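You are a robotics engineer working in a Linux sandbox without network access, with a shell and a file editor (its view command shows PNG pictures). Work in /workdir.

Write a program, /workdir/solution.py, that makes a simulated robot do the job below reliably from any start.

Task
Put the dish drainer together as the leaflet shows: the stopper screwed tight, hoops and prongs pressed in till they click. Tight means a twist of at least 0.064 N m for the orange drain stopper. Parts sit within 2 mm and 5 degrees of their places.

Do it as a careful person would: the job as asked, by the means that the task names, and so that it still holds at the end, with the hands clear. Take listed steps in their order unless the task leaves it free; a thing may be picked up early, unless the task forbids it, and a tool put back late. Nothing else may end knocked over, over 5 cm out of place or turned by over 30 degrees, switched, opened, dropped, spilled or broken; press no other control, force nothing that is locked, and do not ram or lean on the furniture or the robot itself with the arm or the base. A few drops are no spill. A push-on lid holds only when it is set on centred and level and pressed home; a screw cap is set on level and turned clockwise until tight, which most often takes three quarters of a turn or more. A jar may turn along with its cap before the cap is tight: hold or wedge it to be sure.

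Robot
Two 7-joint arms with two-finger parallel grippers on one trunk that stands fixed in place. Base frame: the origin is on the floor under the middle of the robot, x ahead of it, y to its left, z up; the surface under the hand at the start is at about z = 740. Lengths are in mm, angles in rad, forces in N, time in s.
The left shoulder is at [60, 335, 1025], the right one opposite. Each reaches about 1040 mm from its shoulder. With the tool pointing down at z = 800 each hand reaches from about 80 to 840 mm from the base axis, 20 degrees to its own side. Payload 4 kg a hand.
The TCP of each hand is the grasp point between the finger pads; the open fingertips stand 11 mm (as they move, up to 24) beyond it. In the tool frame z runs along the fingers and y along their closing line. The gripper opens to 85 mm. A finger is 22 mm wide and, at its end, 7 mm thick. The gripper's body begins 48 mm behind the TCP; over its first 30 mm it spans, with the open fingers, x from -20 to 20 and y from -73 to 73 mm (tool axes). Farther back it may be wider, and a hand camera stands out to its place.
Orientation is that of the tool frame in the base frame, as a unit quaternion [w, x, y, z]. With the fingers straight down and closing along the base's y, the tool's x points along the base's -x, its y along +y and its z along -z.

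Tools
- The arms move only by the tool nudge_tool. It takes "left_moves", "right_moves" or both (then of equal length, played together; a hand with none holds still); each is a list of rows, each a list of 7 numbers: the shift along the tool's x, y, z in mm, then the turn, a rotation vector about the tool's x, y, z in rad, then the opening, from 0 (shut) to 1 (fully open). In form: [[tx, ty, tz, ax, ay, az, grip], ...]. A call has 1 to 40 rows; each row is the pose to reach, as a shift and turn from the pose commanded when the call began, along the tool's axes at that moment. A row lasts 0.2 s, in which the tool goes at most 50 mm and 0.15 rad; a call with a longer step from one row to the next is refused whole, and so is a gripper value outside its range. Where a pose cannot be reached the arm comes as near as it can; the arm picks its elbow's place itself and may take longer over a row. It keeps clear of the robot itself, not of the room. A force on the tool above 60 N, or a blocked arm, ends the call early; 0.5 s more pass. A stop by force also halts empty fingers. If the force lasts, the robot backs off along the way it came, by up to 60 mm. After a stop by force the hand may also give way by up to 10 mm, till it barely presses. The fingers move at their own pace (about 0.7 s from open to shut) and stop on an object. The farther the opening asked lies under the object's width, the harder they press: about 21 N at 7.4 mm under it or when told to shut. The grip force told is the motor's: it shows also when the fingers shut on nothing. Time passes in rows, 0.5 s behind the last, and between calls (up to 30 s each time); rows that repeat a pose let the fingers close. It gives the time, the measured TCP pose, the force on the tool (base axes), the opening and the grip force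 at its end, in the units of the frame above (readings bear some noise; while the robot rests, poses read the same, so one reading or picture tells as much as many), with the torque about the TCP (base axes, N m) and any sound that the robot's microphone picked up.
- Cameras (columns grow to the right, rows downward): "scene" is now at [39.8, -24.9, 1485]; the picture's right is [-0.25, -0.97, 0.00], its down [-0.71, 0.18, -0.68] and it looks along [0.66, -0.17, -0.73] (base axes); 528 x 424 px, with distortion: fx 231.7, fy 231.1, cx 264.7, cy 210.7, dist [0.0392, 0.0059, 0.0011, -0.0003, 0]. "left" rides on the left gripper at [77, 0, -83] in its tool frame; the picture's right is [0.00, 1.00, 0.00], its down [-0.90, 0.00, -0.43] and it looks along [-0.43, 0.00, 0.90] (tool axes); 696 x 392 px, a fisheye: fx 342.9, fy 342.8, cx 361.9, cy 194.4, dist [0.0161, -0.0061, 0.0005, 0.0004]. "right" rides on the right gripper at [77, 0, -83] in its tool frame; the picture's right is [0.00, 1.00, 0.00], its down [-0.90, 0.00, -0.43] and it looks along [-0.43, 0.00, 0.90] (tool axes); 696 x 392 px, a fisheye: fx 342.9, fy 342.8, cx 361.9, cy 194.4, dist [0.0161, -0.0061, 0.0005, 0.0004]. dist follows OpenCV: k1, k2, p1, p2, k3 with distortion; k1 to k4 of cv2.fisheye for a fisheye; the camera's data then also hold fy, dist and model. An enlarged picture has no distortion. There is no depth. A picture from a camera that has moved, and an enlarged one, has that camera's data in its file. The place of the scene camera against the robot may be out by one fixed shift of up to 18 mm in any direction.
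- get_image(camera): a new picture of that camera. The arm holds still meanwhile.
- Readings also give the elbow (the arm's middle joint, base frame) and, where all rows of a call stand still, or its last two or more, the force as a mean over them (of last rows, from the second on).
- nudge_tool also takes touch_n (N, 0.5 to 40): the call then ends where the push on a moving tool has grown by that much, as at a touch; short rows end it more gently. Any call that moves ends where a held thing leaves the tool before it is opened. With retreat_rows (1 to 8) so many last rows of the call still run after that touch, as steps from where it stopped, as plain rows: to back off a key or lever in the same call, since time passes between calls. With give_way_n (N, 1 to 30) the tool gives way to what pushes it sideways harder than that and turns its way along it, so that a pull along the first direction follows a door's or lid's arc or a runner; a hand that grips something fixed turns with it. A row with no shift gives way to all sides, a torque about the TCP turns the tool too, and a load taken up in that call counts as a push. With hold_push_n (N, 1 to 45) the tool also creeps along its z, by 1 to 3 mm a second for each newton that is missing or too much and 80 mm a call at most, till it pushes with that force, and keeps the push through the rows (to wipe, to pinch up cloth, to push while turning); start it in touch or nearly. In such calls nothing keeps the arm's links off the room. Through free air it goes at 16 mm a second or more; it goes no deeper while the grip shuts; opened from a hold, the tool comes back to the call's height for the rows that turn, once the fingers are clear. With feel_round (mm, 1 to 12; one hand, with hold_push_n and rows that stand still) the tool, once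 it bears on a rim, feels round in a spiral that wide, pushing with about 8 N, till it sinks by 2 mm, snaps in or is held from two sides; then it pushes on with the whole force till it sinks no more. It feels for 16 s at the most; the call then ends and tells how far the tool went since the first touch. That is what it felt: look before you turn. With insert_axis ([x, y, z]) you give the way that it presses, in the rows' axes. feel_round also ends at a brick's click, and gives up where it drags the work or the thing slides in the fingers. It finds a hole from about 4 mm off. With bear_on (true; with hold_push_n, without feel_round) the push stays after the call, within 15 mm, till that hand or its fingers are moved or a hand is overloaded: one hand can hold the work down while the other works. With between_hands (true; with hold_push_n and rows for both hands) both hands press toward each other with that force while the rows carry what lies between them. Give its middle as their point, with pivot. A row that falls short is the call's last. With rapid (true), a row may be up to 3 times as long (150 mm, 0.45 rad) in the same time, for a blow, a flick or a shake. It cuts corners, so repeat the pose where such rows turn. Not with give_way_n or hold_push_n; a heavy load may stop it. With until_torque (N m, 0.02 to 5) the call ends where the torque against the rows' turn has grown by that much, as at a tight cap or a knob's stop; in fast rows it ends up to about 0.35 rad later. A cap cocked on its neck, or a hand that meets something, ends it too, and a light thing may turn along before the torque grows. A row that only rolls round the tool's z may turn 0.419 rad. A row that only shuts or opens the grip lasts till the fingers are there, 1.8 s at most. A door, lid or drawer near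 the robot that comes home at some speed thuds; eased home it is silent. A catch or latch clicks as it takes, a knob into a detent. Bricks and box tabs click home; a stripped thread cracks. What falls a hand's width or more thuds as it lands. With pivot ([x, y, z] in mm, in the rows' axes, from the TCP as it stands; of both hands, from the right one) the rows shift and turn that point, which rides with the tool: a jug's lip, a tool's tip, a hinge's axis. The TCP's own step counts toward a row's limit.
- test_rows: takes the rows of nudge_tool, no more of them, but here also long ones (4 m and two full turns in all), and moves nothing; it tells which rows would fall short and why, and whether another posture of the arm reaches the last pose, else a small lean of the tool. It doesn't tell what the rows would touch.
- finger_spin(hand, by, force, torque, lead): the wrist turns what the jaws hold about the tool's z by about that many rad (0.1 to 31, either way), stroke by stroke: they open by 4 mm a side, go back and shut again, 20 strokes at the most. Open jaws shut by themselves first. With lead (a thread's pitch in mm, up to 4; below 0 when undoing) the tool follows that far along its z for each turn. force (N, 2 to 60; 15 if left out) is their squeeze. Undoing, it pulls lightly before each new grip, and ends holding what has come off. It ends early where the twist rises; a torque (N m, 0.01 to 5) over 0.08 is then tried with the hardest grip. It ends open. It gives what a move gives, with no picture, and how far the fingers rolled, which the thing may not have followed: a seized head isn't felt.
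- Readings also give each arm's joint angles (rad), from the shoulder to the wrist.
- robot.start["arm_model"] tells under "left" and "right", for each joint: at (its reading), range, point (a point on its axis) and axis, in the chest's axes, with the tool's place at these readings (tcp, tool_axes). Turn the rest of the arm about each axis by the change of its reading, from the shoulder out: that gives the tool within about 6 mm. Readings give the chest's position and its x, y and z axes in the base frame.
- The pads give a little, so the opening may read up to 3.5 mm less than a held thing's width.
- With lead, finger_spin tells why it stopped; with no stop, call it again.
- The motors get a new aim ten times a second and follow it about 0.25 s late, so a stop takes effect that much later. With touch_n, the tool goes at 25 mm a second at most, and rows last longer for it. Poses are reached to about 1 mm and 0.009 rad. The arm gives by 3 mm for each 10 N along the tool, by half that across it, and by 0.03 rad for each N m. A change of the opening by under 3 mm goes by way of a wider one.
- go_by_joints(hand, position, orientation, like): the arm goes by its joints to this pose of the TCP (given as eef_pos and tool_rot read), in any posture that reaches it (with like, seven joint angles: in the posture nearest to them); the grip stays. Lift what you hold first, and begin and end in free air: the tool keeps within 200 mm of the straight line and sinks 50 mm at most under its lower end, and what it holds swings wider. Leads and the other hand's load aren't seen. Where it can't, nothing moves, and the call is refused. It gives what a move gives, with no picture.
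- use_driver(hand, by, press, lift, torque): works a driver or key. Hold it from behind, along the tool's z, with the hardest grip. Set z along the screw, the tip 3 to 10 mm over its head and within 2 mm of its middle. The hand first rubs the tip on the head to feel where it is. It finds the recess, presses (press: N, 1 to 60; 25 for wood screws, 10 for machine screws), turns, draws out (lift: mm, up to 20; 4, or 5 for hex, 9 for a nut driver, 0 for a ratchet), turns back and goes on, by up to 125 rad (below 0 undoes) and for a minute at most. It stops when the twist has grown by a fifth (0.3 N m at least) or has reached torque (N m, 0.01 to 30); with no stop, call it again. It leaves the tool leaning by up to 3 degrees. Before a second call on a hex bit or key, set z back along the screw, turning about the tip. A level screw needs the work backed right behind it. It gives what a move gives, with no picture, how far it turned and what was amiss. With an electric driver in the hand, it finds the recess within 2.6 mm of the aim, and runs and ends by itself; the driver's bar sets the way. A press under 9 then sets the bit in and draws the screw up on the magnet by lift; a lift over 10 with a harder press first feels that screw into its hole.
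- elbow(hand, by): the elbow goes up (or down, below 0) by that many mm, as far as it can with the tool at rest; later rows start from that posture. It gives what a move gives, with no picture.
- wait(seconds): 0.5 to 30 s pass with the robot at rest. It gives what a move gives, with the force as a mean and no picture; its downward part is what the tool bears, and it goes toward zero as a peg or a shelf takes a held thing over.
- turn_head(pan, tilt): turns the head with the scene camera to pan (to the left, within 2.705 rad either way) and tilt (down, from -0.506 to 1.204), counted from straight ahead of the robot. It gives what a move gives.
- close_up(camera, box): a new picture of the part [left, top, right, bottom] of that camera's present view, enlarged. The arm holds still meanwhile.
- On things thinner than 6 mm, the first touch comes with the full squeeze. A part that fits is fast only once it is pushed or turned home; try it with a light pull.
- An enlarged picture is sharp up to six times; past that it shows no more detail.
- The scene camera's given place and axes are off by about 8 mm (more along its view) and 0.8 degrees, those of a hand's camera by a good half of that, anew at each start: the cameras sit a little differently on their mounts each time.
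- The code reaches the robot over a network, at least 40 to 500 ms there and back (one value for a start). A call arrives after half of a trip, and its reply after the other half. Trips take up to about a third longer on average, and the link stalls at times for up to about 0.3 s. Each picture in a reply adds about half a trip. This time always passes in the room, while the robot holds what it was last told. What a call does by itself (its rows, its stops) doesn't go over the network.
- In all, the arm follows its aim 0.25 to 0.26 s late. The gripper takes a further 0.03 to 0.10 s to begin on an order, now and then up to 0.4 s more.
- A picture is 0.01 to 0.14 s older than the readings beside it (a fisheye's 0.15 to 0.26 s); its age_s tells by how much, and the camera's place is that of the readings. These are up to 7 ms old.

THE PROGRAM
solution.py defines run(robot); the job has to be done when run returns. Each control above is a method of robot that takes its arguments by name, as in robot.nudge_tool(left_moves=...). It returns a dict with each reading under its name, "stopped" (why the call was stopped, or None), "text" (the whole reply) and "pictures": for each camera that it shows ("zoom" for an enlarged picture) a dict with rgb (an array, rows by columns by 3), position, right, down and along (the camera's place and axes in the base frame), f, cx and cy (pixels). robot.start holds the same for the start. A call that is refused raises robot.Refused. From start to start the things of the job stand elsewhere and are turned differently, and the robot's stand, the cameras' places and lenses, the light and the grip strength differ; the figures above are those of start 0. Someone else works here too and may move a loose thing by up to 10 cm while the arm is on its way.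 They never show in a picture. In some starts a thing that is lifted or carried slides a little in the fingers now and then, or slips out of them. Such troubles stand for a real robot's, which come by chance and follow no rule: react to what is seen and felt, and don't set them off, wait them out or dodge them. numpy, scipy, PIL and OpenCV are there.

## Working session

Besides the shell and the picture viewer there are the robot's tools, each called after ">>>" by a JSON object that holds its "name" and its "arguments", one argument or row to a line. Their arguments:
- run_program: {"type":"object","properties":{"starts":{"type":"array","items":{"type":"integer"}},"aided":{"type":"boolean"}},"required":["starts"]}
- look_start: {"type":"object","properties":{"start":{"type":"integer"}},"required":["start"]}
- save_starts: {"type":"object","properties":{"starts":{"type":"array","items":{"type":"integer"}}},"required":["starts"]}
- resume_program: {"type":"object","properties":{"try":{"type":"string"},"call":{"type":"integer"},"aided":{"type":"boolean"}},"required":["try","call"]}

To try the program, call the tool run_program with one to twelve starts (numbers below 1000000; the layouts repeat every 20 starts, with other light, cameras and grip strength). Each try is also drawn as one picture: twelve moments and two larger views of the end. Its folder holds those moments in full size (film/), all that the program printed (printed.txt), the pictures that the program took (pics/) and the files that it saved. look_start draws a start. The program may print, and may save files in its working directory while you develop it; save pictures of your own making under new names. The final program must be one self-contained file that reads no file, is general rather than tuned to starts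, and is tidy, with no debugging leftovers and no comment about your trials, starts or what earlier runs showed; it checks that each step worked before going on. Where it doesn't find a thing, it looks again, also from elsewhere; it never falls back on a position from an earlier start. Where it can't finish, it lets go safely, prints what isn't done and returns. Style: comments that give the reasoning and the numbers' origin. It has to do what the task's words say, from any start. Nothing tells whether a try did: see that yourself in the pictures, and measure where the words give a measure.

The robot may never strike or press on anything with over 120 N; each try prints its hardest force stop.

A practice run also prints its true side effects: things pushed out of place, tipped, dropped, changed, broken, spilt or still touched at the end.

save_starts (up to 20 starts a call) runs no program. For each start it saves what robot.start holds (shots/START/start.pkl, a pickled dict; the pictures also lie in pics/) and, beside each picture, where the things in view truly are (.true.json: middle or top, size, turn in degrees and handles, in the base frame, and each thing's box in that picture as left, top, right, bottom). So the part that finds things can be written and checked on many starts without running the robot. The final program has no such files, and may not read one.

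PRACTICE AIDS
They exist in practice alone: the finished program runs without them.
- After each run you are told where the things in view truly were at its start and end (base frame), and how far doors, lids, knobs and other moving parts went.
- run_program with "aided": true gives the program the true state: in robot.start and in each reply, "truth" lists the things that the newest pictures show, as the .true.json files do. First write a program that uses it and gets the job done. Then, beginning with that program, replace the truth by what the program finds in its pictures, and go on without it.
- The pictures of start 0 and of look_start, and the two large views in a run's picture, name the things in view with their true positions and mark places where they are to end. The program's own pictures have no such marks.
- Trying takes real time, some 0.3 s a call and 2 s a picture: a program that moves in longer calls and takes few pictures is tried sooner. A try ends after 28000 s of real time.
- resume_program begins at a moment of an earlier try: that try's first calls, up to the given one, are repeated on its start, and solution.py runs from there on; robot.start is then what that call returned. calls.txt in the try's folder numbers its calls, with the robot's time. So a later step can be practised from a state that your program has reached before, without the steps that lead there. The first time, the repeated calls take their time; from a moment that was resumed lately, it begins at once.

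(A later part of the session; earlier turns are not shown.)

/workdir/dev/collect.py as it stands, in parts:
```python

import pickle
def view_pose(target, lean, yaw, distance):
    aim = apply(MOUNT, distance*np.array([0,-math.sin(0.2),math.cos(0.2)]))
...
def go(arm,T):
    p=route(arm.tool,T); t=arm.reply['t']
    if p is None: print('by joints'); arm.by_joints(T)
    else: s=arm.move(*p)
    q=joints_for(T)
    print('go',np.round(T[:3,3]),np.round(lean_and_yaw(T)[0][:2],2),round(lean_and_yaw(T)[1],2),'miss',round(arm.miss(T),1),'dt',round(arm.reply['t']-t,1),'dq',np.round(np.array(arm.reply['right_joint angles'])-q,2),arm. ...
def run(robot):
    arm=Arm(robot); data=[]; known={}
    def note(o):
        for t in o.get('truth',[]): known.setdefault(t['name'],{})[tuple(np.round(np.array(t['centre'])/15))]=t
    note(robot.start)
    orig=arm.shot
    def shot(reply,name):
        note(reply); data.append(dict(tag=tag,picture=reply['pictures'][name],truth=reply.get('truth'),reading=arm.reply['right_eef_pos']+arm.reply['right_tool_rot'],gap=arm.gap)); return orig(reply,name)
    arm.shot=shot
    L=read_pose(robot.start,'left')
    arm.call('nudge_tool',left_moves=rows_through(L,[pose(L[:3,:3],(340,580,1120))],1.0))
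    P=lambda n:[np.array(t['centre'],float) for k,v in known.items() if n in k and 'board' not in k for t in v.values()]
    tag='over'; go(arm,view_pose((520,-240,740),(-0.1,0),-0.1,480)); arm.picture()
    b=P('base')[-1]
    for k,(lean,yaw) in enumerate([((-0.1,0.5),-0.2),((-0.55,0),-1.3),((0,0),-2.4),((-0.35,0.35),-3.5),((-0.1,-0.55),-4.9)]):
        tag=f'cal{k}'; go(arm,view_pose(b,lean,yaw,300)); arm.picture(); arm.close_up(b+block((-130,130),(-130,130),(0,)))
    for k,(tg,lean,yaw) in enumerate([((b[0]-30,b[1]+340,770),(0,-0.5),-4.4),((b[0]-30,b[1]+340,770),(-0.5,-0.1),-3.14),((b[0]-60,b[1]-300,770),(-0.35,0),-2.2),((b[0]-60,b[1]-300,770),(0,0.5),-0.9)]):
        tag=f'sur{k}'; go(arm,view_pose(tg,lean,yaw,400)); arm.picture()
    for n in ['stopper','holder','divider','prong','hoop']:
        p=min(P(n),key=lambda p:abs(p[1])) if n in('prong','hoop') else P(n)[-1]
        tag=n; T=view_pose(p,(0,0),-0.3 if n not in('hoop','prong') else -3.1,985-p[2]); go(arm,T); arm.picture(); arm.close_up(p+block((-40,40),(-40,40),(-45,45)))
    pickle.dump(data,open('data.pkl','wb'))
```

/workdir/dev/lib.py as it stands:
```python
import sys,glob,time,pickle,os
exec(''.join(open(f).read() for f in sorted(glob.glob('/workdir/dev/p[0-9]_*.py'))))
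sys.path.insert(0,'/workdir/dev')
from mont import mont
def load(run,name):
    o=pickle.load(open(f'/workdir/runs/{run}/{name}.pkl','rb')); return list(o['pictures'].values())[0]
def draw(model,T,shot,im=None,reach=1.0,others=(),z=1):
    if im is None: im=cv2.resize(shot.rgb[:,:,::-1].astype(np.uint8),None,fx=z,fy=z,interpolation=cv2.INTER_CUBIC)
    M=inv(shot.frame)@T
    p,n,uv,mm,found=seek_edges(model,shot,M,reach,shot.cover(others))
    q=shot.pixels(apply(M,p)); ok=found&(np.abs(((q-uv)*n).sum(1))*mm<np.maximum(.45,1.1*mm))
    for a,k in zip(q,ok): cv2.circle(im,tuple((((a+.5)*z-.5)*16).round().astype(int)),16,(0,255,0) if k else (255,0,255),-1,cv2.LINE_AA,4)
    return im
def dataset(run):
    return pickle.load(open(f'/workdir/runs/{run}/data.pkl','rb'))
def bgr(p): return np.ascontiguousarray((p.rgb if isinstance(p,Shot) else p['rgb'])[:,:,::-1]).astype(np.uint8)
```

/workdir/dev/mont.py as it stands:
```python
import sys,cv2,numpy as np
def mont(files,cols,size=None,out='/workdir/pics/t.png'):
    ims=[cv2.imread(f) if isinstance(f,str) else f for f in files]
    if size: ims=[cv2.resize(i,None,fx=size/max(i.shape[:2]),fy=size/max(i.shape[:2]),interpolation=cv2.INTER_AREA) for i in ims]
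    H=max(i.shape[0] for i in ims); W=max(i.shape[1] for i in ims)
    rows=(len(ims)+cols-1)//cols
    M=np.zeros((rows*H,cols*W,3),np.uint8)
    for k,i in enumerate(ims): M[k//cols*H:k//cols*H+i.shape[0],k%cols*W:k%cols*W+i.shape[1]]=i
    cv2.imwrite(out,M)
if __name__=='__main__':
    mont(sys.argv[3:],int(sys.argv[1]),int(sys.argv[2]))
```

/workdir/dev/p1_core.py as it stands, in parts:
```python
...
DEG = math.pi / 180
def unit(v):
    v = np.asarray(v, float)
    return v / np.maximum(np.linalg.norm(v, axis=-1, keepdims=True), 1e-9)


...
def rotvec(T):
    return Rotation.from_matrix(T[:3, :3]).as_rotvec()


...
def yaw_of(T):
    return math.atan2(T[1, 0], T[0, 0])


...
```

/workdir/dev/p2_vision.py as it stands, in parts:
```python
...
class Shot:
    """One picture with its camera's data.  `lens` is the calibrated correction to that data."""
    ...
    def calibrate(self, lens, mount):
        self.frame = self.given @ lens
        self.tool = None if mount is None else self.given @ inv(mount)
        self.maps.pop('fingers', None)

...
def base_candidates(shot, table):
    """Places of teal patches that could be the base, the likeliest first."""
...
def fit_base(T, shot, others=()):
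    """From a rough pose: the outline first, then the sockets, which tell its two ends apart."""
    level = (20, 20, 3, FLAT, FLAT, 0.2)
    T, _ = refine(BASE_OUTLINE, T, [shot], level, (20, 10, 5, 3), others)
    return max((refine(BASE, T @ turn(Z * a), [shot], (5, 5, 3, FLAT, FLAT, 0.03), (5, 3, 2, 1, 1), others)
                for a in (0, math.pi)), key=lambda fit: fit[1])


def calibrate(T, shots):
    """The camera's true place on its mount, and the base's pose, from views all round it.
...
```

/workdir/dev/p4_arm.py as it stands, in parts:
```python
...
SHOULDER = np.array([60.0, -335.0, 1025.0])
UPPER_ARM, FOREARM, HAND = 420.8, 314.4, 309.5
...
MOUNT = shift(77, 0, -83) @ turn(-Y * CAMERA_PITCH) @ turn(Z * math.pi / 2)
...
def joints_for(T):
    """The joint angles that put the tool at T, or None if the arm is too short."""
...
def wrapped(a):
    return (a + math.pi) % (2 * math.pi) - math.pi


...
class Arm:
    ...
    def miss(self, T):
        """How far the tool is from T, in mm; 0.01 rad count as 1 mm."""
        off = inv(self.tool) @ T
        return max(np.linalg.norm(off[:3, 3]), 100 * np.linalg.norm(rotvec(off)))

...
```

View /workdir/pics/t.png

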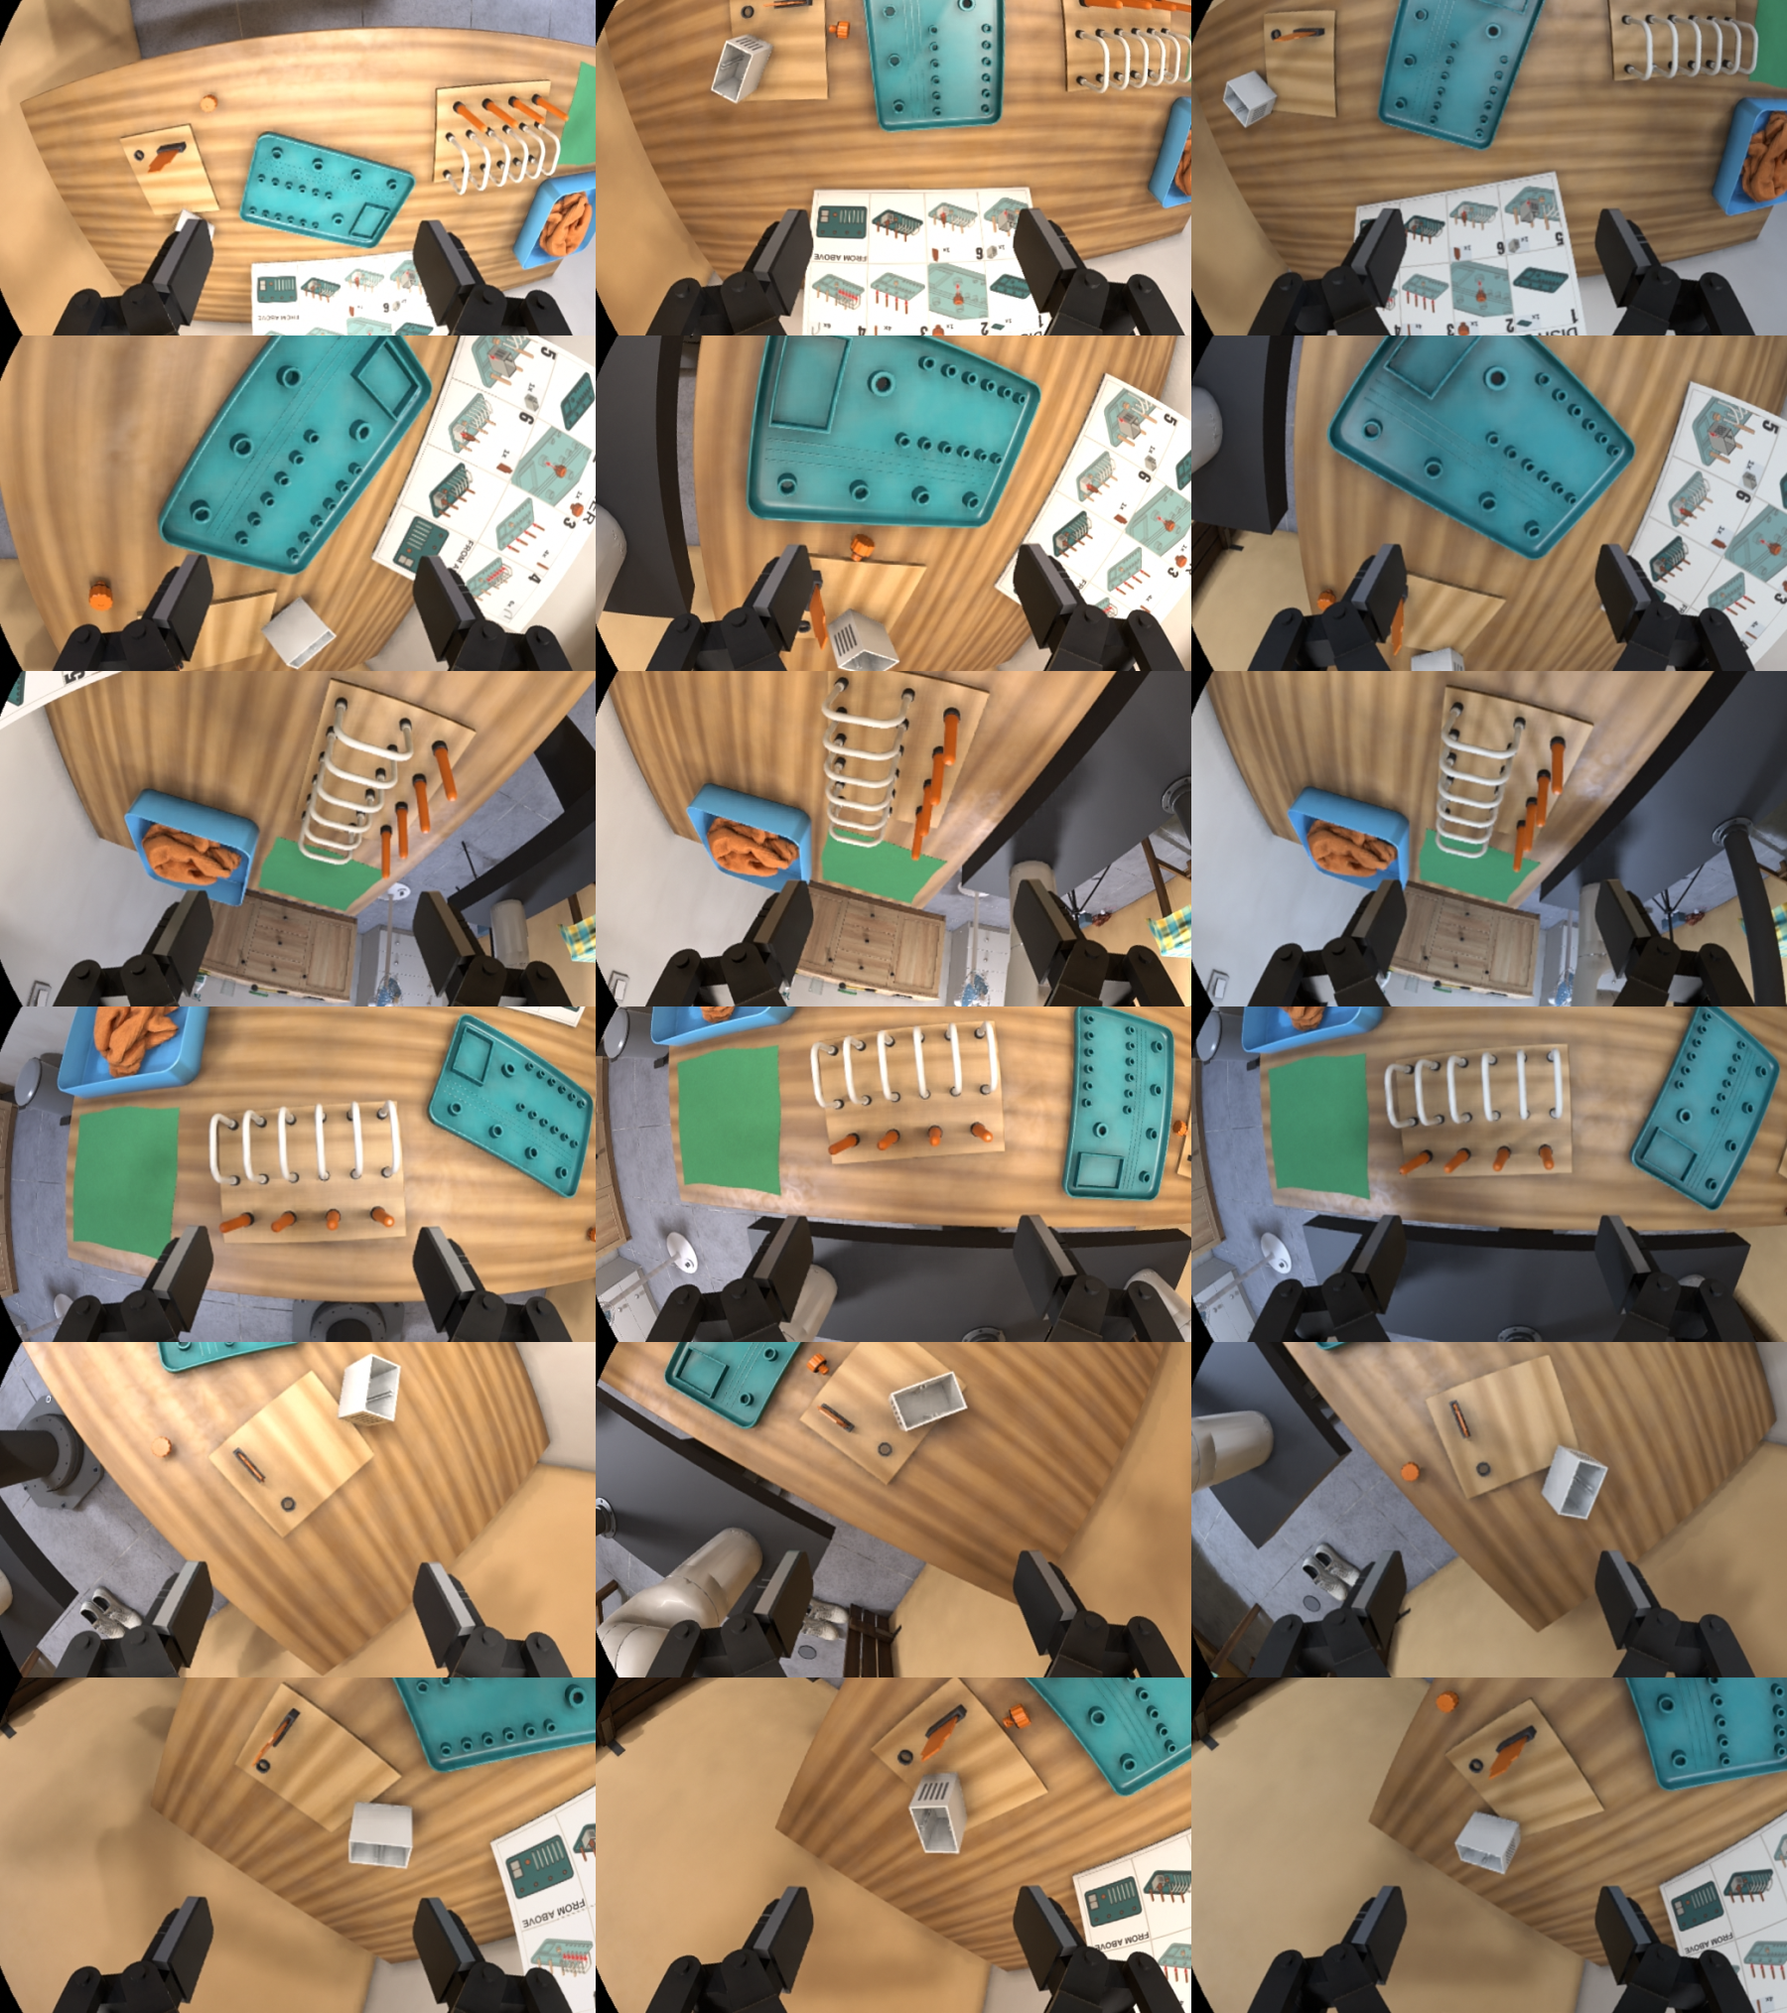

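```bash
cd /workdir && sed -i 's/^SWIVEL = 0.3 .*/SWIVEL = 0.0            # the elbow is straight up/' dev/p4_arm.py && python3 - <<'E'
s=open('dev/collect.py').read()
s=s.replace("    print('go',","    LOG.append((T,arm.reply['right_joint angles'],arm.reply['right_elbow'],arm.reply['t']-t,arm.miss(T)))\n    0 and print('go',").replace("import pickle","import pickle\nLOG=[]").replace("pickle.dump(data,open('data.pkl','wb'))","pickle.dump(data,open('data.pkl','wb')); pickle.dump(LOG,open('log.pkl','wb'))").replace("print('by joints'); ","")
s=s.replace("[((-0.1,0.5),-0.2)","[((-0.1,0.5),-0.4)").replace("(-0.1,0),-0.1,480","(0,0),-0.3,520").replace("-0.3 if n not","-0.5 if n not")
open('dev/collect.py','w').write(s)
E
cat dev/p[0-9]_*.py dev/collect.py > solution.py
```

```text
(no output)
```

>>> {"name": "run_program", "arguments": {
  "starts": [101,103,104,108,110,118,119,117],
  "aided": true
}}

```text
start 101: the program ran to its end; ended at 69 s after 41 calls; force stops 0; side effects: none; picture: runs/010_start101/film.png
truly, at the start (base frame, mm): teal drainer base middle [587.0, -243.0, 751.0], turned 83.0 degrees; white cutlery holder middle [368.0, -366.0, 776.0], turned -65.0 degrees; orange cutlery divider middle [429.0, -488.0, 793.0], turned -91.0 degrees; white plate hoop middle [544.0, 236.0, 791.0], turned -86.0 degrees; white plate hoop middle [547.0, 195.0, 791.0], turned -86.0 degrees; white plate hoop middle [550.0, 153.0, 791.0], turned -86.0 degrees; white plate hoop middle [553.0, 111.0, 791.0], turned -86.0 degrees; white plate hoop middle [556.0, 69.0, 791.0], turned -86.0 degrees; white plate hoop middle [559.0, 27.0, 791.0], turned -86.0 degrees; orange glass prong middle [451.0, 215.0, 797.0], turned 94.0 degrees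; orange glass prong middle [455.0, 155.0, 797.0], turned 94.0 degrees; orange glass prong middle [459.0, 95.0, 797.0], turned 94.0 degrees; orange glass prong middle [463.0, 35.0, 797.0], turned 94.0 degrees; orange drain stopper middle [618.0, -460.0, 754.0], turned 31.0 degrees; hoop board middle [517.0, 129.0, 750.0], turned -86.0 degrees; dish cloth middle [466.0, 444.0, 740.0], its own corners [[338.0, 574.0, 741.0], [334.0, 325.0, 741.0], [587.0, 318.0, 741.0], [591.0, 568.0, 741.0]], 100% lying open
truly, at the end (base frame, mm): teal drainer base middle [587.0, -243.0, 751.0], turned 83.0 degrees; white cutlery holder middle [368.0, -366.0, 776.0], turned -65.0 degrees; orange cutlery divider middle [429.0, -488.0, 793.0], turned -91.0 degrees; white plate hoop middle [544.0, 236.0, 791.0], turned -86.0 degrees; white plate hoop middle [547.0, 195.0, 791.0], turned -86.0 degrees; white plate hoop middle [550.0, 153.0, 791.0], turned -86.0 degrees; white plate hoop middle [553.0, 111.0, 791.0], turned -86.0 degrees; white plate hoop middle [556.0, 69.0, 791.0], turned -86.0 degrees; white plate hoop middle [559.0, 27.0, 791.0], turned -86.0 degrees; orange glass prong middle [451.0, 215.0, 797.0], turned 94.0 degrees; orange glass prong middle [455.0, 155.0, 797.0], turned 94.0 degrees; orange glass prong middle [459.0, 95.0, 797.0], turned 94.0 degrees; orange glass prong middle [463.0, 35.0, 797.0], turned 94.0 degrees; orange drain stopper middle [618.0, -460.0, 754.0], turned 31.0 degrees; hoop board middle [517.0, 129.0, 750.0], turned -86.0 degrees; dish cloth middle [466.0, 444.0, 740.0], its own corners [[338.0, 574.0, 741.0], [334.0, 325.0, 741.0], [587.0, 318.0, 741.0], [591.0, 568.0, 741.0]], 100% lying open

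start 103: the program ran to its end; ended at 58 s after 41 calls; force stops 0; side effects: none; picture: runs/010_start103/film.png
truly, at the start (base frame, mm): teal drainer base middle [391.0, -167.0, 751.0], turned 86.0 degrees; white cutlery holder middle [516.0, -391.0, 785.0], turned 72.0 degrees; orange cutlery divider middle [379.0, -424.0, 793.0], turned -88.0 degrees; white plate hoop middle [447.0, 266.0, 791.0], turned -76.0 degrees; white plate hoop middle [457.0, 225.0, 791.0], turned -76.0 degrees; white plate hoop middle [466.0, 185.0, 791.0], turned -76.0 degrees; white plate hoop middle [476.0, 144.0, 791.0], turned -76.0 degrees; white plate hoop middle [486.0, 103.0, 791.0], turned -76.0 degrees; white plate hoop middle [496.0, 62.0, 791.0], turned -76.0 degrees; orange glass prong middle [358.0, 229.0, 797.0], turned 104.0 degrees; orange glass prong middle [372.0, 171.0, 797.0], turned 104.0 degrees; orange glass prong middle [386.0, 113.0, 797.0], turned 104.0 degrees; orange glass prong middle [400.0, 54.0, 797.0], turned 104.0 degrees; orange drain stopper middle [411.0, -423.0, 763.0], turned 82.0 degrees; hoop board middle [437.0, 156.0, 750.0], turned -76.0 degrees; dish cloth middle [416.0, 494.0, 740.0], its own corners [[289.0, 624.0, 741.0], [284.0, 375.0, 741.0], [537.0, 368.0, 741.0], [541.0, 617.0, 741.0]], 100% lying open
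truly, at the end (base frame, mm): teal drainer base middle [391.0, -167.0, 751.0], turned 86.0 degrees; white cutlery holder middle [516.0, -391.0, 785.0], turned 72.0 degrees; orange cutlery divider middle [379.0, -424.0, 793.0], turned -88.0 degrees; white plate hoop middle [447.0, 266.0, 791.0], turned -76.0 degrees; white plate hoop middle [457.0, 225.0, 791.0], turned -76.0 degrees; white plate hoop middle [466.0, 185.0, 791.0], turned -76.0 degrees; white plate hoop middle [476.0, 144.0, 791.0], turned -76.0 degrees; white plate hoop middle [486.0, 103.0, 791.0], turned -76.0 degrees; white plate hoop middle [496.0, 62.0, 791.0], turned -76.0 degrees; orange glass prong middle [358.0, 229.0, 797.0], turned 104.0 degrees; orange glass prong middle [372.0, 171.0, 797.0], turned 104.0 degrees; orange glass prong middle [386.0, 113.0, 797.0], turned 104.0 degrees; orange glass prong middle [400.0, 54.0, 797.0], turned 104.0 degrees; orange drain stopper middle [411.0, -423.0, 763.0], turned 82.0 degrees; hoop board middle [437.0, 156.0, 750.0], turned -76.0 degrees; dish drainer leaflet middle [810.0, -115.0, 873.0], turned -103.0 degrees

start 104: the program ran to its end; ended at 56 s after 41 calls; force stops 0; side effects: none; picture: runs/010_start104/film.png
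truly, at the start (base frame, mm): teal drainer base middle [671.0, -226.0, 751.0], turned 89.0 degrees; white cutlery holder middle [731.0, -507.0, 785.0], turned 15.0 degrees; orange cutlery divider middle [670.0, -484.0, 793.0], turned -85.0 degrees; white plate hoop middle [731.0, 214.0, 791.0], turned -81.0 degrees; white plate hoop middle [737.0, 172.0, 791.0], turned -81.0 degrees; white plate hoop middle [744.0, 131.0, 791.0], turned -81.0 degrees; white plate hoop middle [750.0, 89.0, 791.0], turned -81.0 degrees; white plate hoop middle [757.0, 48.0, 791.0], turned -81.0 degrees; white plate hoop middle [763.0, 6.0, 791.0], turned -81.0 degrees; orange glass prong middle [639.0, 184.0, 797.0], turned 99.0 degrees; orange glass prong middle [649.0, 125.0, 797.0], turned 99.0 degrees; orange glass prong middle [658.0, 65.0, 797.0], turned 99.0 degrees; orange glass prong middle [667.0, 6.0, 797.0], turned 99.0 degrees; orange drain stopper middle [596.0, -476.0, 754.0], turned -75.0 degrees; hoop board middle [712.0, 104.0, 750.0], turned -81.0 degrees; dish cloth middle [666.0, 444.0, 740.0], its own corners [[539.0, 574.0, 741.0], [534.0, 325.0, 741.0], [787.0, 318.0, 741.0], [791.0, 567.0, 741.0]], 100% lying open
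truly, at the end (base frame, mm): teal drainer base middle [671.0, -226.0, 751.0], turned 89.0 degrees; white cutlery holder middle [731.0, -507.0, 785.0], turned 15.0 degrees; orange cutlery divider middle [670.0, -484.0, 793.0], turned -85.0 degrees; white plate hoop middle [731.0, 214.0, 791.0], turned -81.0 degrees; white plate hoop middle [737.0, 172.0, 791.0], turned -81.0 degrees; white plate hoop middle [744.0, 131.0, 791.0], turned -81.0 degrees; white plate hoop middle [750.0, 89.0, 791.0], turned -81.0 degrees; white plate hoop middle [757.0, 48.0, 791.0], turned -81.0 degrees; white plate hoop middle [763.0, 6.0, 791.0], turned -81.0 degrees; orange glass prong middle [639.0, 184.0, 797.0], turned 99.0 degrees; orange glass prong middle [649.0, 125.0, 797.0], turned 99.0 degrees; orange glass prong middle [658.0, 65.0, 797.0], turned 99.0 degrees; orange glass prong middle [667.0, 6.0, 797.0], turned 99.0 degrees; orange drain stopper middle [596.0, -476.0, 754.0], turned -75.0 degrees; hoop board middle [712.0, 104.0, 750.0], turned -81.0 degrees; dish drainer leaflet middle [1062.0, -152.0, 873.0], turned -105.0 degrees

start 108: the program ran to its end; ended at 84 s after 43 calls; force stops 0; side effects: none; picture: runs/010_start108/film.png
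truly, at the start (base frame, mm): teal drainer base middle [475.0, -277.0, 751.0], turned -19.0 degrees; white cutlery holder middle [519.0, -607.0, 782.0], turned 81.0 degrees; orange cutlery divider middle [330.0, -538.0, 793.0], turned -83.0 degrees; white plate hoop middle [441.0, 187.0, 791.0], turned -94.0 degrees; white plate hoop middle [438.0, 145.0, 791.0], turned -94.0 degrees; white plate hoop middle [436.0, 104.0, 791.0], turned -94.0 degrees; white plate hoop middle [433.0, 62.0, 791.0], turned -94.0 degrees; white plate hoop middle [430.0, 20.0, 791.0], turned -94.0 degrees; white plate hoop middle [428.0, -22.0, 791.0], turned -94.0 degrees; orange glass prong middle [345.0, 178.0, 797.0], turned 86.0 degrees; orange glass prong middle [341.0, 119.0, 797.0], turned 86.0 degrees; orange glass prong middle [338.0, 59.0, 797.0], turned 86.0 degrees; orange glass prong middle [334.0, -1.0, 797.0], turned 86.0 degrees; orange drain stopper middle [251.0, -444.0, 754.0], turned 14.0 degrees; hoop board middle [399.0, 85.0, 750.0], turned -94.0 degrees; dish drainer leaflet middle [781.0, -279.0, 873.0], turned -88.0 degrees
truly, at the end (base frame, mm): teal drainer base middle [475.0, -277.0, 751.0], turned -19.0 degrees; orange cutlery divider middle [330.0, -538.0, 793.0], turned -83.0 degrees; white plate hoop middle [441.0, 187.0, 791.0], turned -94.0 degrees; white plate hoop middle [438.0, 145.0, 791.0], turned -94.0 degrees; white plate hoop middle [436.0, 104.0, 791.0], turned -94.0 degrees; white plate hoop middle [433.0, 62.0, 791.0], turned -94.0 degrees; white plate hoop middle [430.0, 20.0, 791.0], turned -94.0 degrees; white plate hoop middle [428.0, -22.0, 791.0], turned -94.0 degrees; orange glass prong middle [345.0, 178.0, 797.0], turned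 86.0 degrees; orange glass prong middle [341.0, 119.0, 797.0], turned 86.0 degrees; orange glass prong middle [338.0, 59.0, 797.0], turned 86.0 degrees; orange glass prong middle [334.0, -1.0, 797.0], turned 86.0 degrees; orange drain stopper middle [251.0, -444.0, 754.0], turned 14.0 degrees; hoop board middle [399.0, 85.0, 750.0], turned -94.0 degrees; dish cloth middle [366.0, 394.0, 740.0], its own corners [[238.0, 524.0, 741.0], [234.0, 275.0, 741.0], [487.0, 268.0, 741.0], [491.0, 518.0, 741.0]], 100% lying open

start 110: the program ran to its end; ended at 74 s after 43 calls; force stops 0; side effects: none; picture: runs/010_start110/film.png
truly, at the start (base frame, mm): teal drainer base middle [497.0, -270.0, 751.0], turned 169.0 degrees; white cutlery holder middle [512.0, -580.0, 782.0], turned -160.0 degrees; orange cutlery divider middle [325.0, -529.0, 793.0], turned -80.0 degrees; white plate hoop middle [429.0, 172.0, 791.0], turned -81.0 degrees; white plate hoop middle [435.0, 131.0, 791.0], turned -81.0 degrees; white plate hoop middle [442.0, 89.0, 791.0], turned -81.0 degrees; white plate hoop middle [449.0, 48.0, 791.0], turned -81.0 degrees; white plate hoop middle [455.0, 6.0, 791.0], turned -81.0 degrees; white plate hoop middle [462.0, -35.0, 791.0], turned -81.0 degrees; orange glass prong middle [337.0, 143.0, 797.0], turned 99.0 degrees; orange glass prong middle [347.0, 83.0, 797.0], turned 99.0 degrees; orange glass prong middle [356.0, 24.0, 797.0], turned 99.0 degrees; orange glass prong middle [366.0, -35.0, 797.0], turned 99.0 degrees; orange drain stopper middle [469.0, -488.0, 763.0], turned 155.0 degrees; hoop board middle [411.0, 63.0, 750.0], turned -81.0 degrees; dish drainer leaflet middle [780.0, -250.0, 873.0],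 turned -90.0 degrees
truly, at the end (base frame, mm): teal drainer base middle [497.0, -270.0, 751.0], turned 169.0 degrees; white cutlery holder middle [512.0, -580.0, 782.0], turned -160.0 degrees; orange cutlery divider middle [325.0, -529.0, 793.0], turned -80.0 degrees; white plate hoop middle [429.0, 172.0, 791.0], turned -81.0 degrees; white plate hoop middle [435.0, 131.0, 791.0], turned -81.0 degrees; white plate hoop middle [442.0, 89.0, 791.0], turned -81.0 degrees; white plate hoop middle [449.0, 48.0, 791.0], turned -81.0 degrees; white plate hoop middle [455.0, 6.0, 791.0], turned -81.0 degrees; white plate hoop middle [462.0, -35.0, 791.0], turned -81.0 degrees; orange glass prong middle [337.0, 143.0, 797.0], turned 99.0 degrees; orange glass prong middle [347.0, 83.0, 797.0], turned 99.0 degrees; orange glass prong middle [356.0, 24.0, 797.0], turned 99.0 degrees; orange glass prong middle [366.0, -35.0, 797.0], turned 99.0 degrees; orange drain stopper middle [469.0, -488.0, 763.0], turned 155.0 degrees; hoop board middle [411.0, 63.0, 750.0], turned -81.0 degrees; dish cloth middle [366.0, 394.0, 740.0], its own corners [[238.0, 524.0, 741.0], [234.0, 275.0, 741.0], [487.0, 268.0, 741.0], [491.0, 518.0, 741.0]], 100% lying open

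start 118: the program ran to its end; ended at 69 s after 43 calls; force stops 0; side effects: none; picture: runs/010_start118/film.png
truly, at the start (base frame, mm): teal drainer base middle [517.0, -219.0, 751.0], turned 2.0 degrees; white cutlery holder middle [458.0, -667.0, 776.0], turned -76.0 degrees; orange cutlery divider middle [381.0, -498.0, 793.0], turned -80.0 degrees; white plate hoop middle [496.0, 178.0, 791.0], turned -87.0 degrees; white plate hoop middle [498.0, 136.0, 791.0], turned -87.0 degrees; white plate hoop middle [501.0, 94.0, 791.0], turned -87.0 degrees; white plate hoop middle [503.0, 53.0, 791.0], turned -87.0 degrees; white plate hoop middle [505.0, 11.0, 791.0], turned -87.0 degrees; white plate hoop middle [507.0, -31.0, 791.0], turned -87.0 degrees; orange glass prong middle [402.0, 158.0, 797.0], turned 93.0 degrees; orange glass prong middle [405.0, 98.0, 797.0], turned 93.0 degrees; orange glass prong middle [408.0, 38.0, 797.0], turned 93.0 degrees; orange glass prong middle [412.0, -21.0, 797.0], turned 93.0 degrees; orange drain stopper middle [286.0, -495.0, 754.0], turned -170.0 degrees; dish cloth middle [416.0, 394.0, 740.0], its own corners [[289.0, 524.0, 741.0], [284.0, 275.0, 741.0], [537.0, 268.0, 741.0], [541.0, 517.0, 741.0]], 100% lying open; hoop board middle [467.0, 72.0, 750.0], turned -87.0 degrees
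truly, at the end (base frame, mm): teal drainer base middle [517.0, -219.0, 751.0], turned 2.0 degrees; orange cutlery divider middle [381.0, -498.0, 793.0], turned -80.0 degrees; white plate hoop middle [496.0, 178.0, 791.0], turned -87.0 degrees; white plate hoop middle [498.0, 136.0, 791.0], turned -87.0 degrees; white plate hoop middle [501.0, 94.0, 791.0], turned -87.0 degrees; white plate hoop middle [503.0, 53.0, 791.0], turned -87.0 degrees; white plate hoop middle [505.0, 11.0, 791.0], turned -87.0 degrees; white plate hoop middle [507.0, -31.0, 791.0], turned -87.0 degrees; orange glass prong middle [402.0, 158.0, 797.0], turned 93.0 degrees; orange glass prong middle [405.0, 98.0, 797.0], turned 93.0 degrees; orange glass prong middle [408.0, 38.0, 797.0], turned 93.0 degrees; orange glass prong middle [412.0, -21.0, 797.0], turned 93.0 degrees; orange drain stopper middle [286.0, -495.0, 754.0], turned -170.0 degrees; hoop board middle [467.0, 72.0, 750.0], turned -87.0 degrees; dish cloth middle [416.0, 394.0, 740.0], its own corners [[289.0, 524.0, 741.0], [284.0, 275.0, 741.0], [537.0, 268.0, 741.0], [541.0, 517.0, 741.0]], 100% lying open

start 119: the program ran to its end; ended at 85 s after 43 calls; force stops 0; side effects: none; picture: runs/010_start119/film.png
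truly, at the start (base frame, mm): teal drainer base middle [589.0, -200.0, 751.0], turned 178.0 degrees; white cutlery holder middle [485.0, -451.0, 782.0], turned 80.0 degrees; orange cutlery divider middle [423.0, -526.0, 793.0], turned -80.0 degrees; white plate hoop middle [544.0, 170.0, 791.0], turned -86.0 degrees; white plate hoop middle [547.0, 128.0, 791.0], turned -86.0 degrees; white plate hoop middle [550.0, 87.0, 791.0], turned -86.0 degrees; white plate hoop middle [553.0, 45.0, 791.0], turned -86.0 degrees; white plate hoop middle [556.0, 3.0, 791.0], turned -86.0 degrees; white plate hoop middle [559.0, -39.0, 791.0], turned -86.0 degrees; orange glass prong middle [450.0, 149.0, 797.0], turned 94.0 degrees; orange glass prong middle [454.0, 89.0, 797.0], turned 94.0 degrees; orange glass prong middle [459.0, 29.0, 797.0], turned 94.0 degrees; orange glass prong middle [463.0, -31.0, 797.0], turned 94.0 degrees; orange drain stopper middle [642.0, -503.0, 754.0], turned -50.0 degrees; dish cloth middle [466.0, 394.0, 740.0], its own corners [[338.0, 524.0, 741.0], [334.0, 275.0, 741.0], [587.0, 268.0, 741.0], [591.0, 518.0, 741.0]], 100% lying open; hoop board middle [516.0, 63.0, 750.0], turned -86.0 degrees
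truly, at the end (base frame, mm): teal drainer base middle [589.0, -200.0, 751.0], turned 178.0 degrees; white cutlery holder middle [485.0, -451.0, 782.0], turned 80.0 degrees; orange cutlery divider middle [423.0, -526.0, 793.0], turned -80.0 degrees; white plate hoop middle [544.0, 170.0, 791.0], turned -86.0 degrees; white plate hoop middle [547.0, 128.0, 791.0], turned -86.0 degrees; white plate hoop middle [550.0, 87.0, 791.0], turned -86.0 degrees; white plate hoop middle [553.0, 45.0, 791.0], turned -86.0 degrees; white plate hoop middle [556.0, 3.0, 791.0], turned -86.0 degrees; white plate hoop middle [559.0, -39.0, 791.0], turned -86.0 degrees; orange glass prong middle [450.0, 149.0, 797.0], turned 94.0 degrees; orange glass prong middle [454.0, 89.0, 797.0], turned 94.0 degrees; orange glass prong middle [459.0, 29.0, 797.0], turned 94.0 degrees; orange glass prong middle [463.0, -31.0, 797.0], turned 94.0 degrees; orange drain stopper middle [642.0, -503.0, 754.0], turned -50.0 degrees; hoop board middle [516.0, 63.0, 750.0], turned -86.0 degrees; dish drainer leaflet middle [865.0, -225.0, 873.0], turned -88.0 degrees

start 117: the program ran to its end; ended at 83 s after 44 calls; force stops 0; side effects: none; picture: runs/010_start117/film.png
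truly, at the start (base frame, mm): teal drainer base middle [509.0, -200.0, 751.0], turned 90.0 degrees; white cutlery holder middle [341.0, -266.0, 776.0], turned -55.0 degrees; orange cutlery divider middle [339.0, -456.0, 793.0], turned -107.0 degrees; white plate hoop middle [414.0, 213.0, 791.0], turned -85.0 degrees; white plate hoop middle [417.0, 172.0, 791.0], turned -85.0 degrees; white plate hoop middle [421.0, 130.0, 791.0], turned -85.0 degrees; white plate hoop middle [425.0, 88.0, 791.0], turned -85.0 degrees; white plate hoop middle [428.0, 46.0, 791.0], turned -85.0 degrees; white plate hoop middle [432.0, 4.0, 791.0], turned -85.0 degrees; orange glass prong middle [320.0, 190.0, 797.0], turned 95.0 degrees; orange glass prong middle [326.0, 131.0, 797.0], turned 95.0 degrees; orange glass prong middle [331.0, 71.0, 797.0], turned 95.0 degrees; orange glass prong middle [336.0, 11.0, 797.0], turned 95.0 degrees; orange drain stopper middle [425.0, -590.0, 763.0], turned -18.0 degrees; hoop board middle [388.0, 106.0, 750.0], turned -85.0 degrees; dish drainer leaflet middle [772.0, -151.0, 873.0], turned -85.0 degrees
truly, at the end (base frame, mm): teal drainer base middle [509.0, -200.0, 751.0], turned 90.0 degrees; white cutlery holder middle [341.0, -266.0, 776.0], turned -55.0 degrees; orange cutlery divider middle [339.0, -456.0, 793.0], turned -107.0 degrees; white plate hoop middle [414.0, 213.0, 791.0], turned -85.0 degrees; white plate hoop middle [417.0, 172.0, 791.0], turned -85.0 degrees; white plate hoop middle [421.0, 130.0, 791.0], turned -85.0 degrees; white plate hoop middle [425.0, 88.0, 791.0], turned -85.0 degrees; white plate hoop middle [428.0, 46.0, 791.0], turned -85.0 degrees; white plate hoop middle [432.0, 4.0, 791.0],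 turned -85.0 degrees; orange glass prong middle [320.0, 190.0, 797.0], turned 95.0 degrees; orange glass prong middle [326.0, 131.0, 797.0], turned 95.0 degrees; orange glass prong middle [331.0, 71.0, 797.0], turned 95.0 degrees; orange glass prong middle [336.0, 11.0, 797.0], turned 95.0 degrees; hoop board middle [388.0, 106.0, 750.0], turned -85.0 degrees; dish drainer leaflet middle [772.0, -151.0, 873.0], turned -85.0 degrees; dish cloth middle [366.0, 444.0, 740.0], its own corners [[238.0, 574.0, 741.0], [234.0, 325.0, 741.0], [487.0, 318.0, 741.0], [491.0, 568.0, 741.0]], 100% lying open
```

```bash
cd /workdir && cd dev && cat >> lib.py <<'E'
RUNS=sorted(os.path.basename(os.path.dirname(f)) for f in glob.glob('/workdir/runs/0[01][09]_*/data.pkl'))
def truths(D):
    out={}
    for d in D:
        for t in d['truth'] or []: out.setdefault(t['name'],{})[tuple(np.round(np.array(t['centre'])/20+.013))]=t
    R={}
    for k,v in out.items():
        l=[]
        for t in v.values():
            if all(np.linalg.norm(np.array(t['centre'])-u['centre'])>8 for u in l): l.append(t)
        R[k]=l
    return R
def shots_of(D,tag,lens=np.eye(4),kind=None):
    return [Shot(d['picture'],lens,MOUNT,d['gap']) for d in D if d['tag'].startswith(tag) and (kind is None or (kind=='raw')==('model' in d['picture']))]
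E
cat > t2.py <<'E'
from lib import *
for run in RUNS:
    D=dataset(run); tb=truths(D)['teal drainer base'][0]
    t=time.time(); over=shots_of(D,'over')[0]; C=base_candidates(over,740)
    if not C: print(run,'none'); continue
    T,q=fit_base(C[0],over)
    print(run,len(C),'over',np.round(T[:3,3]-tb['centre']+[0,0,11],1),round(wrapped(yaw_of(T)-tb['yaw']*DEG)/DEG,1),round(q,2))
    for kind in ('raw','zoom'):
        S=shots_of(D,'cal',kind=kind); t=time.time()
        L,B,q=calibrate(T,S)
        print('   ',kind,np.round(L[:3,3],2),np.round(rotvec(L),4),np.round(B[:3,3]-tb['centre']+[0,0,11],1),round(wrapped(yaw_of(B)-tb['yaw']*DEG)/DEG,2),np.round(q,2),round(time.time()-t,1))
sw=[]
for f in glob.glob('/workdir/runs/010*/log.pkl'):
    for T,q,E,dt,miss in pickle.load(open(f,'rb')):
        w=T[:3,3]-HAND*T[:3,2]-SHOULDER; u=unit(w); up=unit(Z-u*u[2]); e=np.array(E)-SHOULDER
        sw.append((math.atan2(e@np.cross(u,up),e@up),q[6]-joints_for(T)[6],dt,miss,q[6]))
sw=np.array(sw); print(np.round(np.percentile(sw,[0,5,25,50,75,95,100],axis=0),2))
E
python3 t2.py
```

```text
009_start0 2 over [-1.4  0.9 -0.5] -0.5 0.91
    raw [-2.26 -0.4   3.5 ] [-0.0055  0.0031 -0.0056] [ 1.9 -0.3  0.8] -0.19 [0.95 0.94 0.92 0.97 0.88] 0.3
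    zoom [-1.5  -1.27  3.61] [-0.0076 -0.0007 -0.0077] [ 1.7 -0.   0.9] -0.1 [0.93 0.87 0.96 0.96 0.85] 0.3
009_start11 4 over [ 18.7 -10.5  -3.1] -0.4 0.62
    raw [ 0.56  0.4  -3.77] [-0.0006  0.0026 -0.008 ] [ 4.7 -0.6  0.6] 0.2 [0.21 0.23 0.16 0.97 0.18] 0.3
    zoom [-0.69 -2.21 -3.56] [-0.0065  0.002  -0.0044] [ 5.4 -0.2  0. ] -0.08 [0.13 0.14 0.18 1.   0.17] 0.3
009_start12 2 over [ 2.4 -1.5  1.1] -0.5 0.89
    raw [-0.09 -2.18 -2.31] [0.0031 0.0002 0.004 ] [-2.  -0.8  1.1] -0.6 [0.9  0.9  0.89 0.83 0.83] 0.3
    zoom [ 0.36 -1.92 -1.92] [ 0.0057 -0.002   0.0021] [-1.8 -0.8  0.9] -0.55 [0.86 0.52 0.85 0.86 0.83] 0.3
009_start5 2 over [36.6  1.3 -3.5] -0.6 0.21
    raw [  15.34  -64.95 -236.13] [-0.3248 -0.1359  0.3563] [ 42.5 -23.3 -46.7] -23.94 [0.04 0.12 0.02 0.05 0.16] 0.3
    zoom [-0.61  1.75 -2.11] [-0.0023 -0.003  -0.0098] [30.1  2.6  1.3] 0.29 [0.14 0.09 0.29 0.15 0.15] 0.3
010_start101 2 over [6.8 2.1 1.2] 0.4 0.87
    raw [-3.22 -3.67 -1.55] [ 0.0045  0.001  -0.0016] [0.6 0.1 0.7] 0.36 [0.95 0.94 0.91 0.96 0.88] 0.4
    zoom [-3.26 -4.64 -1.25] [ 0.0027 -0.0004 -0.    ] [0.7 0.1 0.9] 0.26 [0.88 0.89 0.95 0.96 0.86] 0.3
010_start103 2 over [-3.5 -5.3  5.1] 1.1 0.58
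    raw [1.2  0.7  5.89] [-0.0004  0.0057  0.0046] [ 1.3 -1.1  0.9] 0.83 [0.93 0.92 0.93 0.96 0.9 ] 0.3
    zoom [1.83 0.23 6.44] [-0.0003  0.0011  0.0099] [ 1.5 -1.   0.9] 0.51 [0.91 0.94 0.97 0.97 0.89] 0.3
010_start104 3 over [ 0.  -4.8 -0.8] -0.4 0.89
    raw [ 3.45  0.69 -2.21] [ 0.0004  0.0014 -0.0061] [ 1.8 -1.   0.7] -0.05 [0.88 0.94 0.92 0.97 0.88] 0.3
    zoom [ 3.28 -0.23 -2.05] [-0.0014  0.0006 -0.0064] [ 1.7 -1.1  0.9] -0.03 [0.83 0.93 0.98 0.98 0.87] 0.3
010_start108 2 over [ 0.9 -5.6  3.6] 0.1 0.85
    raw [ 5.45 -1.79  5.39] [ 0.0038 -0.0048  0.0069] [-1.  -0.5  1.3] -0.37 [0.88 0.92 0.94 0.91 0.93] 0.3
    zoom [ 5.56 -1.95  5.77] [ 0.0054 -0.0066  0.0078] [-0.9 -0.6  1.1] -0.48 [0.84 0.88 0.95 0.88 0.85] 0.3
010_start110 2 over [ 3.5 -5.1  1.1] -0.2 0.33
    raw [  15.09   37.41 -158.58] [-0.0421 -0.0421 -0.021 ] [-9.9 25.6 48.8] 0.31 [0.08 0.1  0.11 0.1  0.12] 0.3
    zoom [-0.39 -2.74 -7.77] [-0.029  -0.0063  0.0197] [-1.5 -2.6  8.6] -1.64 [0.14 0.15 0.38 0.17 0.4 ] 0.4
010_start117 2 over [-2.  -1.6 -1.7] -0.8 0.8
    raw [-1.13 -0.11 -0.4 ] [ 0.      0.0087 -0.003 ] [-1.4  1.3  0.2] -0.46 [0.93 0.92 0.93 0.97 0.82] 0.4
    zoom [-1.13 -0.24 -0.42] [ 0.0009  0.008  -0.0034] [-1.1  1.   0.6] -0.46 [0.88 0.92 0.94 0.97 0.85] 0.4
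010_start118 2 over [5.9 1.2 0.1] 1.8 0.25
    raw [-2.1  -0.92 -7.98] [-0.0071 -0.0161  0.0098] [ 0.4 -2.   1.3] -0.7 [0.93 0.87 0.89 0.92 0.87] 0.3
    zoom [ -3.09   1.16 -15.57] [-0.003  -0.0096 -0.0107] [-0.2  0.   9.4] 0.63 [0.08 0.08 0.22 0.87 0.14] 0.3
010_start119 2 over [-5.9 -1.3  6.6] -0.3 0.78
    raw [ 4.88  2.33 10.23] [ 0.0019 -0.0012  0.0006] [-0.8  1.3  1.3] -0.15 [0.96 0.98 0.85 0.98 0.92] 0.3
    zoom [ 4.59  2.26 10.8 ] [ 0.0038 -0.002   0.0021] [-0.6  1.3  1.1] -0.26 [0.95 0.96 0.87 1.   0.88] 0.4
[[-0.72 -0.41  1.4   0.31 -2.69]
 [-0.36 -0.33  1.89  0.66 -2.23]
 [ 0.   -0.18  2.77  1.08 -1.3 ]
 [ 0.1  -0.06  4.    1.44  0.2 ]
 [ 0.24  0.02  4.9   2.24  1.76]
 [ 0.52  0.38 11.    3.83  2.43]
 [ 0.59  0.65 12.7   7.33  2.74]]
```

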